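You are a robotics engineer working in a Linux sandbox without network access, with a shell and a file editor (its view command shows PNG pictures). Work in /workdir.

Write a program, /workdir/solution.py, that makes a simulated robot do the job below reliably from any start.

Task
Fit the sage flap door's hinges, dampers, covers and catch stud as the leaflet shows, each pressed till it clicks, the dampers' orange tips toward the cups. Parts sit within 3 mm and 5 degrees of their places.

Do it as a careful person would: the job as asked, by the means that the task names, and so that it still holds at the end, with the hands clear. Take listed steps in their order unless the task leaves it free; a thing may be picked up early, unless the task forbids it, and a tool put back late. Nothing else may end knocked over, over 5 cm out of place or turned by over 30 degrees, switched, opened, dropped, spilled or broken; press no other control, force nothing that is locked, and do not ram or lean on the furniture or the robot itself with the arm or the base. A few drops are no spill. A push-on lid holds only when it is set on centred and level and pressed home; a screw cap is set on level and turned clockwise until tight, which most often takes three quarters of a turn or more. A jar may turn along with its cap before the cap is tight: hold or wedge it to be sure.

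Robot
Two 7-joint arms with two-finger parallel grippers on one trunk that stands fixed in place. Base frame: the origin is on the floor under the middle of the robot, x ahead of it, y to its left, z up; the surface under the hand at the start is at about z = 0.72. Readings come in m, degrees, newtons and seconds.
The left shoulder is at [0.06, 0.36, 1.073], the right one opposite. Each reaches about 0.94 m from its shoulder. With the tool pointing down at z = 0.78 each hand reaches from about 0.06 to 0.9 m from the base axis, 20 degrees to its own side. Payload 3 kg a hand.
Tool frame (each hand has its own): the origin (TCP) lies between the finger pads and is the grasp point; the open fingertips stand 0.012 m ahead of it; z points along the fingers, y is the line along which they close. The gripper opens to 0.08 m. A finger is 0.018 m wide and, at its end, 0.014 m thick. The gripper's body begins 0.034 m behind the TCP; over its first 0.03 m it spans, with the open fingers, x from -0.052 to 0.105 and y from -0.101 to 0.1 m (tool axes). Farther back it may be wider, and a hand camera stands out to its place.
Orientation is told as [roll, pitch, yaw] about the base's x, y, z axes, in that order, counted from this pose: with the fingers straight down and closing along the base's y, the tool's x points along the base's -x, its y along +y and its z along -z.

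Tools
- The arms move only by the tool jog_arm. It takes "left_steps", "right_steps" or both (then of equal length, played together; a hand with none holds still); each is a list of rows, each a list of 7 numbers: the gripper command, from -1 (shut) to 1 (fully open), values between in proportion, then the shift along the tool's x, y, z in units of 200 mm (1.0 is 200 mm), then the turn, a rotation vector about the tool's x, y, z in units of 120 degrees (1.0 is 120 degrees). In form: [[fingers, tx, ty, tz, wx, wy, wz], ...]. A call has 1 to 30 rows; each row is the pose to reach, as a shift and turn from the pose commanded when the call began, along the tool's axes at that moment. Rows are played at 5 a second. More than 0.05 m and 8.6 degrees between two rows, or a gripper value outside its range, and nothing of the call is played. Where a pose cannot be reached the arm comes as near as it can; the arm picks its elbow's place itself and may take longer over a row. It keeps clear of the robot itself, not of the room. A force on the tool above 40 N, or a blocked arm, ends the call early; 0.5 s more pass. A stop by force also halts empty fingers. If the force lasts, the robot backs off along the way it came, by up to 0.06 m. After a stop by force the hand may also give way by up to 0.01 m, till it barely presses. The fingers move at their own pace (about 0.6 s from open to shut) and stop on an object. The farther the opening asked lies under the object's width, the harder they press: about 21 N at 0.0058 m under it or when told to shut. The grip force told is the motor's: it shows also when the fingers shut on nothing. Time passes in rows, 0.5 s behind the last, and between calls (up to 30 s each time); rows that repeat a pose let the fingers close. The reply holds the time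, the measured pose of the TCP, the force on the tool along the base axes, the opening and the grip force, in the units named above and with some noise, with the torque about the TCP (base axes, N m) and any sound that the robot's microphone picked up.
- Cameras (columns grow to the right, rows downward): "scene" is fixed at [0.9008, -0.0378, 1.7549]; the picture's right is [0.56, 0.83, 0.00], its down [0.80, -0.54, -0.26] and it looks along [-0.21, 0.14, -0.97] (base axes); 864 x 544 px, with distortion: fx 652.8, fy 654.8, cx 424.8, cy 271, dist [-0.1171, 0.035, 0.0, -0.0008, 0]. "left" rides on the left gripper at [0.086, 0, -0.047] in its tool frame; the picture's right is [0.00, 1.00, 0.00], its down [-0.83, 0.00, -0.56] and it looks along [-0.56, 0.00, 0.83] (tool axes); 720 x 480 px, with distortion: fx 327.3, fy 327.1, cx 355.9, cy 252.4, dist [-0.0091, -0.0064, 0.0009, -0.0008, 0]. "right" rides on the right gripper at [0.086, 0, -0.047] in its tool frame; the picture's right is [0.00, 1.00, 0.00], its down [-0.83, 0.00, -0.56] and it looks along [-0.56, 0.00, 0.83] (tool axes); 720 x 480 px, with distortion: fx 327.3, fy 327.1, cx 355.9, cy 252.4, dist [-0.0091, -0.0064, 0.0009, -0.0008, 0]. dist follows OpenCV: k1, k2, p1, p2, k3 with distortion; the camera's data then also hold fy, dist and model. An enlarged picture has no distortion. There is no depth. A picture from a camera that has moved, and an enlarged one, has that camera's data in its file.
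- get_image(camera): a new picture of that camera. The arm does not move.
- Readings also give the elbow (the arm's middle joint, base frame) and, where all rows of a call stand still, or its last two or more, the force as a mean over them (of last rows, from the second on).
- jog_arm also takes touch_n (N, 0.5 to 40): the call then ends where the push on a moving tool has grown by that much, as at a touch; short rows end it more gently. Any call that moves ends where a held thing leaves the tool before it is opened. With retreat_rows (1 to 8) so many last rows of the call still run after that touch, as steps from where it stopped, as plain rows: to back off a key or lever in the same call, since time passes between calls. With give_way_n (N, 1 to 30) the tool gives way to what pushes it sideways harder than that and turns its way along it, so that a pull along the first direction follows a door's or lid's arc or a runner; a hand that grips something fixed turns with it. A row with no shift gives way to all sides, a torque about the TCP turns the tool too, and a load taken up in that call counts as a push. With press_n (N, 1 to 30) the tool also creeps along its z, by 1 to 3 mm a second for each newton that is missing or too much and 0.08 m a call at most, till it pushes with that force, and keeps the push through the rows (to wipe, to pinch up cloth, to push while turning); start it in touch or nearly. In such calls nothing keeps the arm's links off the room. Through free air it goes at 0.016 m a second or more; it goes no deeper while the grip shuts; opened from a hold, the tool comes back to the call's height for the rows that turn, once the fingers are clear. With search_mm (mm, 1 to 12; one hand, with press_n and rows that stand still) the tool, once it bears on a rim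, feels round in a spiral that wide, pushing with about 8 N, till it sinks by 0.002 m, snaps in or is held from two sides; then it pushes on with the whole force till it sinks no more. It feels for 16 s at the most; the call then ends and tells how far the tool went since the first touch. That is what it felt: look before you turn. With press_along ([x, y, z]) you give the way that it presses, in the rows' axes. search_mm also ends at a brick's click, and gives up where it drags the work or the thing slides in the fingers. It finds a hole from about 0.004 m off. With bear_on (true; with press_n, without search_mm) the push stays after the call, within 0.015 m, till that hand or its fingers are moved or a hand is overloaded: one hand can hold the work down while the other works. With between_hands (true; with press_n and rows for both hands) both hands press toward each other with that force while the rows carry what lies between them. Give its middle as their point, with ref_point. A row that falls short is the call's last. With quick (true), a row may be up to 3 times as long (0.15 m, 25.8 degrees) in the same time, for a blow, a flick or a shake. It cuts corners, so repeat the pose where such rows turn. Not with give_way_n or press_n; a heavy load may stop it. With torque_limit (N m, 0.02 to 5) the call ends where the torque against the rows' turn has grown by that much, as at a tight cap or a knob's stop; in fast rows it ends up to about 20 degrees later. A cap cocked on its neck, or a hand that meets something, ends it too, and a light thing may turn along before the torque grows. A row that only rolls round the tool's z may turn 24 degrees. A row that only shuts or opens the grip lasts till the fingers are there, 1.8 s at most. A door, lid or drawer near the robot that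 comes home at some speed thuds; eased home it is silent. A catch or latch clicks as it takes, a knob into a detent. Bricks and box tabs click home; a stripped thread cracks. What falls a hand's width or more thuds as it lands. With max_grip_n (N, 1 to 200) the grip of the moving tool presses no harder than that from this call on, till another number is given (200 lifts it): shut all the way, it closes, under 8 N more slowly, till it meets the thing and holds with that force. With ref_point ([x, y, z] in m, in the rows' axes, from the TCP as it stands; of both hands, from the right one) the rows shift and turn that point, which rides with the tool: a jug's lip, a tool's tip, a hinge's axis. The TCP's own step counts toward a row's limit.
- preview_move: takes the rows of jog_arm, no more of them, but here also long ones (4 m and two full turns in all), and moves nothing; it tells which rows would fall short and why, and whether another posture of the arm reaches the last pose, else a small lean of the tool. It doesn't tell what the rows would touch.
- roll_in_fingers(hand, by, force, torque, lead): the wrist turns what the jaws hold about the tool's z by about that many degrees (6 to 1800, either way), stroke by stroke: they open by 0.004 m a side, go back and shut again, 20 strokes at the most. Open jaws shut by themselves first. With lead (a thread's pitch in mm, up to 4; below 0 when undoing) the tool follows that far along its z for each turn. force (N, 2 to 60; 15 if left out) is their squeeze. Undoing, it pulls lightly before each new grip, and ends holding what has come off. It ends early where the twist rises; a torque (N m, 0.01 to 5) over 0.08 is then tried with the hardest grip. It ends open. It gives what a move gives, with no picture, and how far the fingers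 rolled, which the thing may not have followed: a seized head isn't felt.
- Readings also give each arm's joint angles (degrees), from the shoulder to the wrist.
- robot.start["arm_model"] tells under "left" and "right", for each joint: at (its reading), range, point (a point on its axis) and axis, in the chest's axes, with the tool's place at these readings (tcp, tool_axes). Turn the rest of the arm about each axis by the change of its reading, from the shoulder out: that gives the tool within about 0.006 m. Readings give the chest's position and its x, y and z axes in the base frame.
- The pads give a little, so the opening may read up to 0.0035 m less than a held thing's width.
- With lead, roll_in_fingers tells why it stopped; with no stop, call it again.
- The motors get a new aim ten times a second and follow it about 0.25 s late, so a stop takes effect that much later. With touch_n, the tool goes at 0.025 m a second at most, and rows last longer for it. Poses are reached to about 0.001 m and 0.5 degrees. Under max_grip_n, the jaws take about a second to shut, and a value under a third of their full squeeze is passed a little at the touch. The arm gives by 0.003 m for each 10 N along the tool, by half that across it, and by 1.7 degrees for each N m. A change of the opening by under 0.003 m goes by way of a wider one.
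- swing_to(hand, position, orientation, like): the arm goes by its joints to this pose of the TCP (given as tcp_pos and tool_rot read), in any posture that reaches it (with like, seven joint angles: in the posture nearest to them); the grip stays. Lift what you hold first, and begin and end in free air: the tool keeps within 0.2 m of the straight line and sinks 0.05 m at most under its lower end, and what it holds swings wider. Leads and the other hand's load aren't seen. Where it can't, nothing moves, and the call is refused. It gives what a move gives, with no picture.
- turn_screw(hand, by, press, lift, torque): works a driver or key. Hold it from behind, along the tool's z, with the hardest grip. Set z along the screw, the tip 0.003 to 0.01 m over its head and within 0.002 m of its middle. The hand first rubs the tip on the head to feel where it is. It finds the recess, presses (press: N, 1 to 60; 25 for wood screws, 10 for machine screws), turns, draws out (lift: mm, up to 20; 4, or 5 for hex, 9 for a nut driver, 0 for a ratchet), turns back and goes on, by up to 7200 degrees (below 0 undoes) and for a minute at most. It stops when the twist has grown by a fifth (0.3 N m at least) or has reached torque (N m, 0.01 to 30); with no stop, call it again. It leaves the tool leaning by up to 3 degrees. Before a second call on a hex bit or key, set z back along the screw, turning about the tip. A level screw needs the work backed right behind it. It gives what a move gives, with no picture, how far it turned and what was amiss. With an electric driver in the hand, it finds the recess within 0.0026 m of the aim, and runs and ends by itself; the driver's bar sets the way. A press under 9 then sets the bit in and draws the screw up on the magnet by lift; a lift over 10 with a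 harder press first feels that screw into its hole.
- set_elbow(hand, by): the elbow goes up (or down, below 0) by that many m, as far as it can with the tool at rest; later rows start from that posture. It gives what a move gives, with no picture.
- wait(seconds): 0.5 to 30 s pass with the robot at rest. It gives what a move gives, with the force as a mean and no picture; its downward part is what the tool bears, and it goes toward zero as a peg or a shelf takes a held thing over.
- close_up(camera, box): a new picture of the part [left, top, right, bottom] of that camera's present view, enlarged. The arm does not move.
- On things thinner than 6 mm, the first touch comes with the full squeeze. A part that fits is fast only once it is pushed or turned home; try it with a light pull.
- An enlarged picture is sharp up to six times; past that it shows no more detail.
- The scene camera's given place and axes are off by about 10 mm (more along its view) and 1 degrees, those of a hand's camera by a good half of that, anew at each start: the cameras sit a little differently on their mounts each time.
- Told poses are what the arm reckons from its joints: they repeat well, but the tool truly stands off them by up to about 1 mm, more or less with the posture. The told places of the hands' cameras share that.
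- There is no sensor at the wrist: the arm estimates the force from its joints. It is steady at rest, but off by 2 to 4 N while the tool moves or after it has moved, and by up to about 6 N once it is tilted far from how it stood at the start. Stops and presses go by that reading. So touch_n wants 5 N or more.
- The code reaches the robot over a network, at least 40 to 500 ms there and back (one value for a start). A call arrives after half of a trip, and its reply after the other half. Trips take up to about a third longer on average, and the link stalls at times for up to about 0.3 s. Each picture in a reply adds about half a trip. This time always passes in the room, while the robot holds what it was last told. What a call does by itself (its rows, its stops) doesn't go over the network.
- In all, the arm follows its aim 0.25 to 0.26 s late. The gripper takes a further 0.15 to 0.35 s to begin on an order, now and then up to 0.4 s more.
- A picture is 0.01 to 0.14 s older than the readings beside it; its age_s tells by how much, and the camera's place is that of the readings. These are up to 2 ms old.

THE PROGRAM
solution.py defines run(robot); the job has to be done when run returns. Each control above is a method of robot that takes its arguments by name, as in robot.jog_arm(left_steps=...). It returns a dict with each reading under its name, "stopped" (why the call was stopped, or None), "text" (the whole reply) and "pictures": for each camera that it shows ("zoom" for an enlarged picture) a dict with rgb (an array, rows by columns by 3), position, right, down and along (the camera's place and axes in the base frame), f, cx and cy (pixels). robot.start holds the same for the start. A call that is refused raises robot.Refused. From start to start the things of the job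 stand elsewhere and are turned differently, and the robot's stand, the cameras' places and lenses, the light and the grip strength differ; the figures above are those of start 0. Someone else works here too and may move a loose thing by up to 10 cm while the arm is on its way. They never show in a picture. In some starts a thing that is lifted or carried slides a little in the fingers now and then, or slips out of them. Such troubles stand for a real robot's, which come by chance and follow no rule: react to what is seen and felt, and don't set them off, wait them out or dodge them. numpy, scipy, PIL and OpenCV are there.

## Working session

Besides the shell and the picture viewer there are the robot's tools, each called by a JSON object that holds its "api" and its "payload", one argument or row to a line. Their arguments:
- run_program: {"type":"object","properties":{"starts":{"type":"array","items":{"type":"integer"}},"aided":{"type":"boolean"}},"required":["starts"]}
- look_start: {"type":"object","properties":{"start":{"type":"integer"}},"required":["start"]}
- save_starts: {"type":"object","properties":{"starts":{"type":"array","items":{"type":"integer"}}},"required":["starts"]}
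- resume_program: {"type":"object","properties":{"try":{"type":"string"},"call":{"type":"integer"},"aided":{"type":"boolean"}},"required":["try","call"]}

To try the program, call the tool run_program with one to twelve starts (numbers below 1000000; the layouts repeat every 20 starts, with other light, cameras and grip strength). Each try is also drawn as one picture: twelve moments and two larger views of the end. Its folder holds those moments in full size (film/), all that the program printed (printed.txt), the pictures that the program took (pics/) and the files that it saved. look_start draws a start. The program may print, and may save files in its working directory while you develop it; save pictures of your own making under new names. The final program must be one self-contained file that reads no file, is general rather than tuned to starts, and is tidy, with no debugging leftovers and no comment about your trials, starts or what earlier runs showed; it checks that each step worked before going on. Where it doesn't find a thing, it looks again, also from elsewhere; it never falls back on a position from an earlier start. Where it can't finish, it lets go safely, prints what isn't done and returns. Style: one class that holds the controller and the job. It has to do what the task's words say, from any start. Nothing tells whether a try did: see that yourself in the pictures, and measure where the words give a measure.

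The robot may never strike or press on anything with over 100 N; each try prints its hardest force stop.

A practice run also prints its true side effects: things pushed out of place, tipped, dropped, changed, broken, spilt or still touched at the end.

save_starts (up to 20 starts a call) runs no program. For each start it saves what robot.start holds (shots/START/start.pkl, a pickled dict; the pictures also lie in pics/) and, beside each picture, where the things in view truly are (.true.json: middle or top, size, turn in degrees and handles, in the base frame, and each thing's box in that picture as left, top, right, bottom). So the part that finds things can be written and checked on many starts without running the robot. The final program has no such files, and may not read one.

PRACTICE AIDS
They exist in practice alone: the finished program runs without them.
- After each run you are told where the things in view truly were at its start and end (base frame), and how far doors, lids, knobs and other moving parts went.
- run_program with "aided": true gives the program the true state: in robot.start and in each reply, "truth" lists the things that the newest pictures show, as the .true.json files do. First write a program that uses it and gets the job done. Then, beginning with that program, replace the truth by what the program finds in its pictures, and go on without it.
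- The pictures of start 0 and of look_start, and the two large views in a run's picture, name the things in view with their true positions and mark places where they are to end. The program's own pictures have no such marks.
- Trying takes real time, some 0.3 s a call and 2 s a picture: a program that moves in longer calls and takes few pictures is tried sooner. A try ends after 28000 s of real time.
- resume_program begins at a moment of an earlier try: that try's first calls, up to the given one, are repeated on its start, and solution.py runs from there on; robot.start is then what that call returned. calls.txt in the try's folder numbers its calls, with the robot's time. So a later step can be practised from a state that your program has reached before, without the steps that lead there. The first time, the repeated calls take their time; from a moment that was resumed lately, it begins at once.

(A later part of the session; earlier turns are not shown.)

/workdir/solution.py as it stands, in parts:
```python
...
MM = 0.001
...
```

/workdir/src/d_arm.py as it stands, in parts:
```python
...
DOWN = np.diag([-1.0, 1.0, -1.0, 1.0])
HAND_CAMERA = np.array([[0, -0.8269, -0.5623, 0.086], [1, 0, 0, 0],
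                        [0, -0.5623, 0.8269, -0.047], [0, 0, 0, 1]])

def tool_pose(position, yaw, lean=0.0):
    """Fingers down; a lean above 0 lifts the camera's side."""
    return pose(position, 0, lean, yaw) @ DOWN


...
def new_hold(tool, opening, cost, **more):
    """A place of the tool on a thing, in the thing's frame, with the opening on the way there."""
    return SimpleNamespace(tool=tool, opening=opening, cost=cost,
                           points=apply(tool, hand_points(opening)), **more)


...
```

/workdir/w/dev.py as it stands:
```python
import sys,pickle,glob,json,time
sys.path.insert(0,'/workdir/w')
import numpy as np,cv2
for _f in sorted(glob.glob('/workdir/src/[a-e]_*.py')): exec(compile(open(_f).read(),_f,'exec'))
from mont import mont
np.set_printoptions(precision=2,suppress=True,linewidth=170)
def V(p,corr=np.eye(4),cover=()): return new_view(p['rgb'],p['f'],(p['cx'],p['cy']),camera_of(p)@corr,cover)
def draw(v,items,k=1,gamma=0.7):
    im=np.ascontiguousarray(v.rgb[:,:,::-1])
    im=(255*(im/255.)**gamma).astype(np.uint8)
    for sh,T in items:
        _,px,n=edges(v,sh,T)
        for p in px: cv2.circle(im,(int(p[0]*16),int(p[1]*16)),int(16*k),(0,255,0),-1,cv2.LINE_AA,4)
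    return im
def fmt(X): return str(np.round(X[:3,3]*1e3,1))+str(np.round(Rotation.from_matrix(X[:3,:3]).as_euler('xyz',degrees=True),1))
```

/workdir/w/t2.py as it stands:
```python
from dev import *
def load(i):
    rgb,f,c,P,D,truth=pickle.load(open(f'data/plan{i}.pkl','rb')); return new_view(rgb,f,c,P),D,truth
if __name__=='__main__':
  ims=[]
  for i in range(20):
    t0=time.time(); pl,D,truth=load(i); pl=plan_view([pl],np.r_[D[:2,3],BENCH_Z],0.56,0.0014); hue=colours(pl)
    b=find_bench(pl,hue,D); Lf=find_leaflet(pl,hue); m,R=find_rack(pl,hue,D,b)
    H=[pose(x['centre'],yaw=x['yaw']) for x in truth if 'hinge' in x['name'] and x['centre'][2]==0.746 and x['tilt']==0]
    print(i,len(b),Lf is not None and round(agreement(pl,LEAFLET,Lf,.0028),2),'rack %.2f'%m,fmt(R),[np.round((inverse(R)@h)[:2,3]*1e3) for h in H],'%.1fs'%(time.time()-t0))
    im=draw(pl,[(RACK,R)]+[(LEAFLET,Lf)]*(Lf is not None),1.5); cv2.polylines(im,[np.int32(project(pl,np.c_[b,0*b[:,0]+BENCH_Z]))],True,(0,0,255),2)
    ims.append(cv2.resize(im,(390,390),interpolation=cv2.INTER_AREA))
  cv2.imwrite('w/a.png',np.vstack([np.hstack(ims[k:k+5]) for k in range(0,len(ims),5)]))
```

View /workdir/w/a.png

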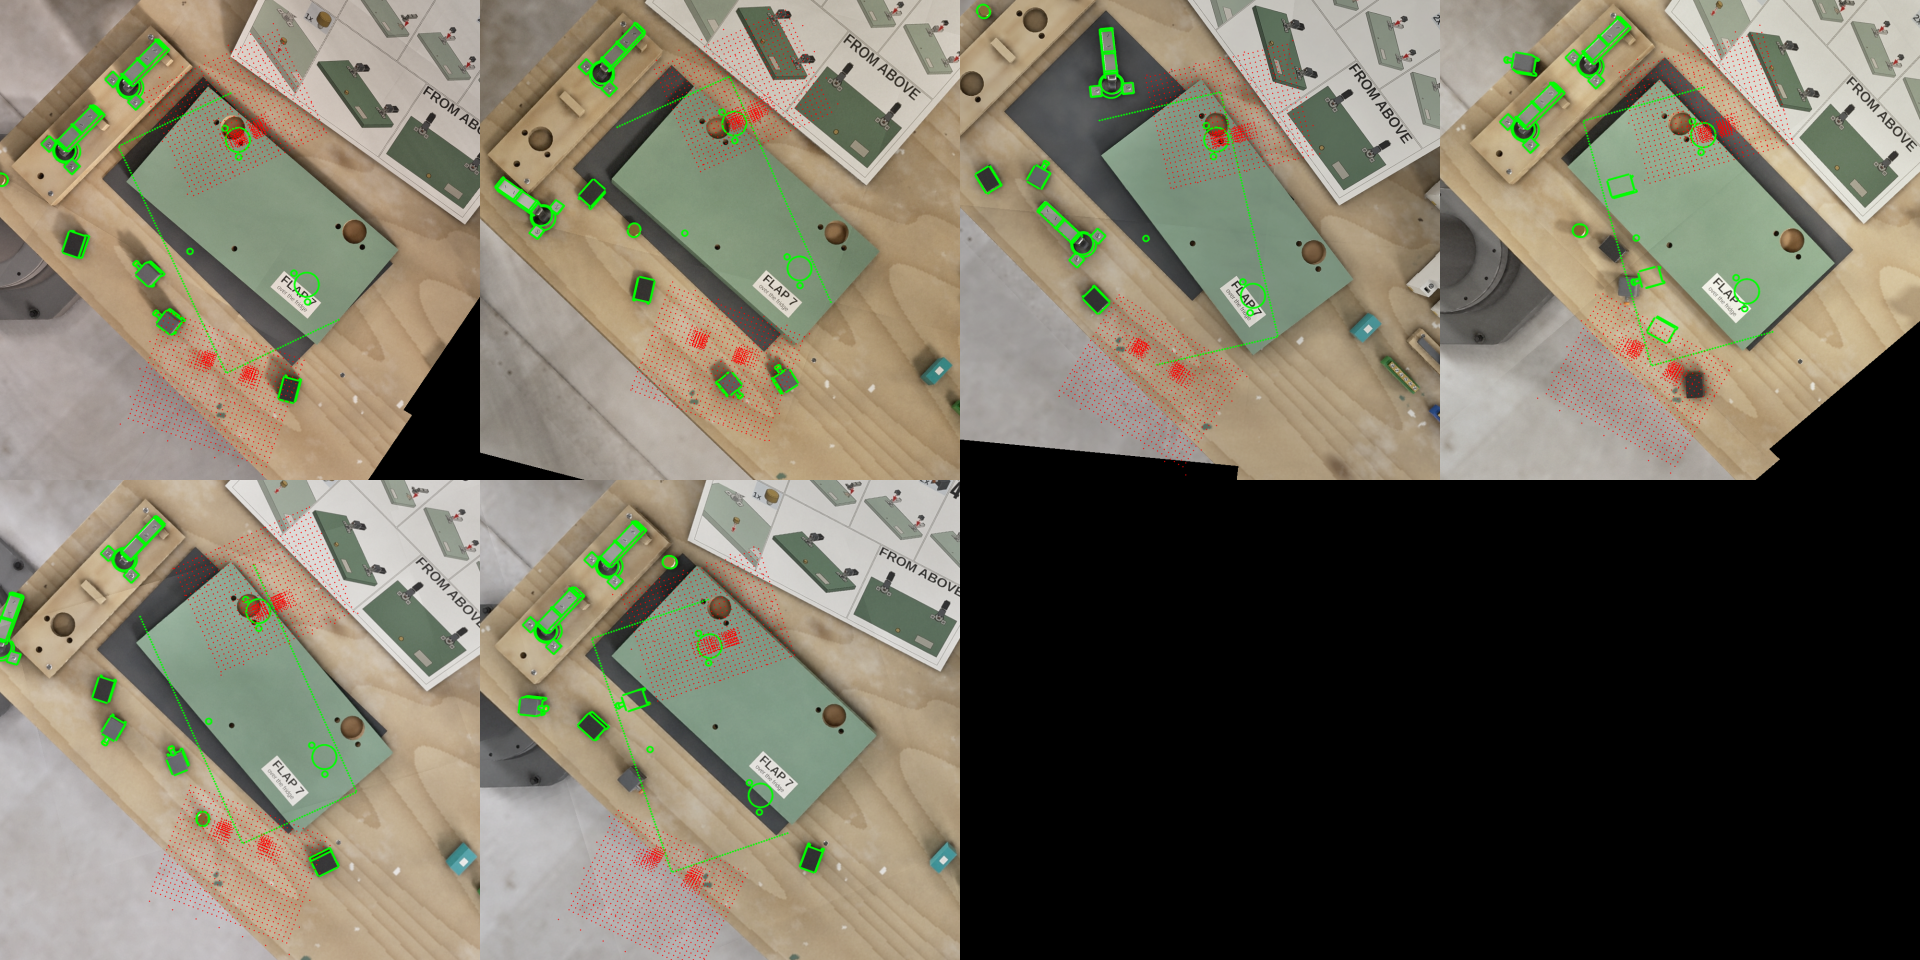

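View /workdir/w/b.png

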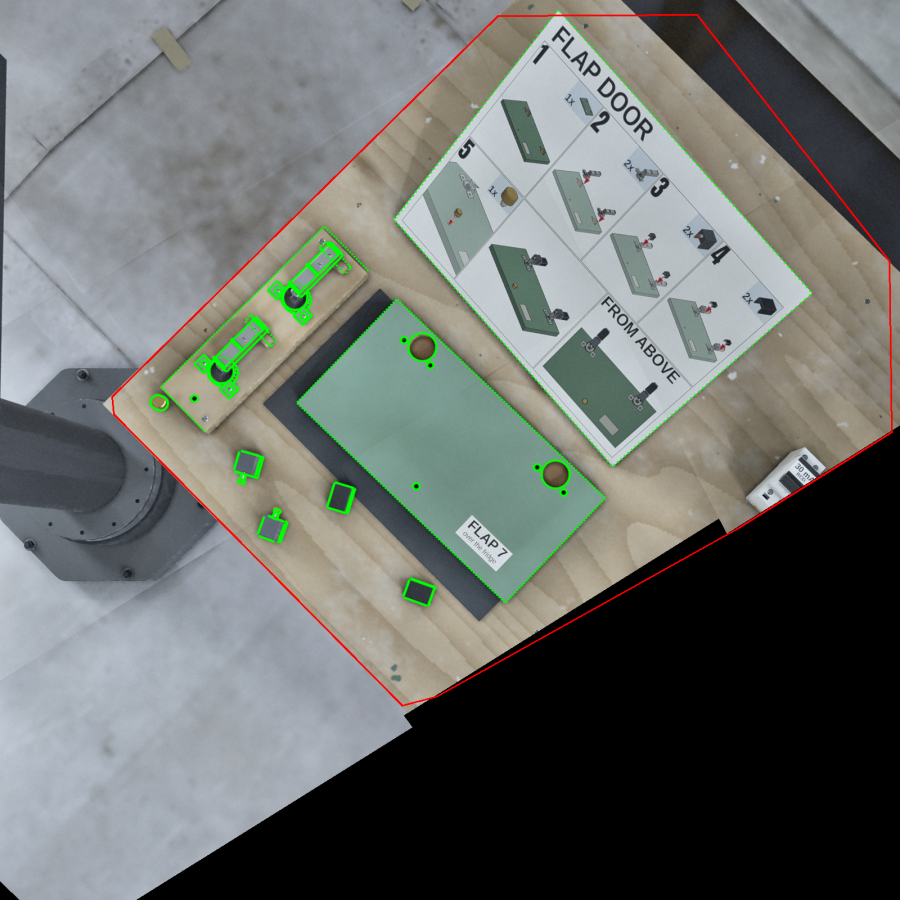

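```bash
cd /workdir; export OMP_NUM_THREADS=1 OPENBLAS_NUM_THREADS=1; cat w/t1.py; python3 - <<'E'
s=open('src/d_arm.py').read()
a=s.index('FORKS =')
s=s[:a]+'''FORKS = [new_hold(tool_pose(np.array([x * 173.6, y * 83.6, abs(lean) / 7 - 1]) * MM,
                            x * y * 45 + spin, lean), 0.048, abs(lean) / 20, closed=0.038)
         for x in (-1, 1) for y in (-1, 1) for spin in (0, 180) for lean in (0, 15, -15)]
'''
a=s.index('HAND_CAMERA ='); b=s.index('def tool_pose')
s=s[:a]+'\n\n'+s[b:]
open('src/d_arm.py','w').write(s)
E
python3 w/t6.py 11 5; grep -h -i -A3 "side eff" runs/*/report* 2>/dev/null | head; ls runs/010_* runs/009_* | head -30; cat solution.py | tail -40
```

```text
from dev import *
for i in range(20):
    d=pickle.load(open(f'data/scene{i}.pkl','rb')); t0=time.time()
    t=d['truth'][0]; D=pose([*t['centre'][:2],DOOR_Z],yaw=t['yaw'])
    f=find_door(V(d['full']))
    pl=plan_view([V(p) for p in d['tiles']],np.r_[f[:2,3],BENCH_Z],0.56,0.0007)
    g=find_door(pl)
    fix=D@inverse(g); pl.pose=fix@pl.pose
    red,blue,L=tints(pl.rgb)
    def col(P):
        u=project(pl,P).reshape(-1,2).astype(int); u=u[inside(pl,u)]
        return np.array([np.median(x[u[:,1],u[:,0]]) for x in (red,blue,L)])
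    wood=col(apply(D,disc(0.3,0.01)-[0,0,0.02]))
    ring=apply(D,disc(0.33,0.01)-[0,0,0.02]); u=project(pl,ring).astype(int); s=np.c_[[x[u[:,1],u[:,0]] for x in (red,blue,L)]].T; wood=np.median(s[(s[:,0]>0.08)&(s[:,1]<-0.2)],0)
    o=[]
    for n in('damper','cover','stud'):
        x=[x for x in d['truth'] if n in x['name']][0]; o.append(n[0]+str(col(np.array(x['centre'])+[0,0,x['size'][2]/2]+disc(0.005,0.001))-wood))
    print(i,'f-g %.1f %.2f'%(gap(f,g)[0]*1e3,gap(f,g)[1]),'err %.0f %.1f'%(gap(D,g)[0]*1e3,gap(D,g)[1]),'ag %.2f'%agreement(pl,DOOR,D,0.0012),'wood',wood,'door',col(apply(D,disc(0.05,0.01))),*o,'%.1fs'%(time.time()-t0))
    pickle.dump((pl.rgb,pl.f,pl.centre,pl.pose,D,d['truth']),open(f'data/plan{i}.pkl','wb'))
11 inf slide(-24,-101,-28){'l':(-115,86),'r':(173,-83)} aside-cL aside-cR h1L0:0.6 h2R10:0.9 d1L0:0.7 d2R10:1.3 c1L10:0.9 c2R20:1.1 sdR20:1.1 7s
5 inf slide(-20,-54,-24){'l':(-115,86),'r':(173,-83)} h1L20:1.2 h2R20:1.3 d1L20:1.4 aside-dR* d2R20:1.2 c1L20:1.8 c2R20:2.1 sdR10:0.9 6s
runs/009_start0:
ca.pkl
ca.png
calls.txt
ch0.pkl
ch0.png
ch1.pkl
ch1.png
ci0.png
ci1.png
cs.pkl
cs.png
da.pkl
da.png
dh0.pkl
dh0.png
dh1.pkl
dh1.png
di0.png
di1.png
ds.pkl
ds.png
film
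film.png
pics
printed.txt
sa.pkl
sa.png
sh0.pkl
sh0.png
    reach(b,h,shifted(X@G,[0,0,0.06]),w=0.045)
    v=b.zoom(h,pts(S,X),name+'a',0.012)
    X=fit(S,X,[v],spread(4,4,1,1,1,4 if kind!='stud' else .01)); print(kind,fmt(X),agreement(S,X,[v])); show(name+'a',v,[(S,X)])
    b.move(h,shifted(X@G,[0,0,0.02]),step=0.015)
    b.move(h,X@G,step=0.008,say='down')
    b.move(h,b.at(h),w=0,hold=4,say='grip')
    b.move(h,shifted(b.at(h),[0,0,0.07]),step=0.01,say='lift')
    seat=B@seatfn
    b.move(h,shifted(seat@G,[0,0,0.05]))
    b.move(h,shifted(seat@G,[0,0,hover+0.006]),step=0.01,hold=2)
    G2=G
    for k in range(2):
        X=b.at(h)@inverse(G2)
        v=b.zoom(h,np.vstack([pts(S,X),apply(seat,grid(0.03,0.01)),pts(base,B) if base is not DOOR else pts(S,X)]),name+'h%d'%k)
        X=fit(S,X,[v],spread(1,3,3,3,1,1)); print('inhand',fmt(inverse(b.at(h)@inverse(G))@X),agreement(S,X,[v]))
        show(name+'i%d'%k,v,[(S,X)])
        v.cover.append((S,X))
        if base is not DOOR: v.cover.append((DOOR,B@pose(-CUPS[0]*MM)))
        d2=fit(base,B,[v],spread(2,2,1,.5,.5,.5)); print('base',fmt(inverse(B)@d2),agreement(base,d2,[v]))
        show(name+'h%d'%k,v,[(base,d2)])
        G2=inverse(X)@b.at(h); seat=d2@seatfn
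        if kind=='stud': G2=pose(yaw=-yaw_of(G2@inverse(G)))@G2
        b.move(h,shifted(seat@G2,[0,0,hover]),step=0.01,hold=2,say='hover')
    print('seat z',(seat@G2)[:3,3])
    b.move(h,shifted(seat@G2,[0,0,-0.002]),step=0.003,touch_n=6,say='touch')
    for f in (6,10,14,18,22,26,30):
        if 'heard' in b.last['text']: break
        r=b.move(h,b.at(h),hold=5,press_n=f,press_along=list(map(float,-b.at(h)[2,:3])),say='press%d'%f)
    b.move(h,b.at(h),w=0.04,hold=3,say='open')
    reach(b,h,shifted(b.at(h),[0,0,0.05]),step=0.01,say='lift')
    v=b.zoom(h,pts(S,seat),name+'s',0.02); X=fit(S,seat,[v],spread(1,3,3,3,1,1)); print('seated',fmt(inverse(seat)@X)); show(name+'s',v,[(S,X)])
    return d2
def run(robot):
    b=T(robot); out={}
    b.move('left',tool([0.25,0.72,1.05],45)); b.move('right',tool([0.25,-0.72,1.05],-45),hold=2)
    r=robot.get_image(camera='scene'); out['truth']=r['truth']; out['raw']=r['pictures']['scene']
    out['full']=robot.close_up(camera='scene',box=[0,0,864,544])['pictures']['zoom']
    out['tiles']=[robot.close_up(camera='scene',box=[i*288,j*181,i*288+288,j*181+182])['pictures']['zoom'] for i in range(3) for j in range(3)]
    out['parked']=[b.last[h+'_joint angles'] for h in('left','right')]
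    pickle.dump(out,open('scene.pkl','wb'))
```

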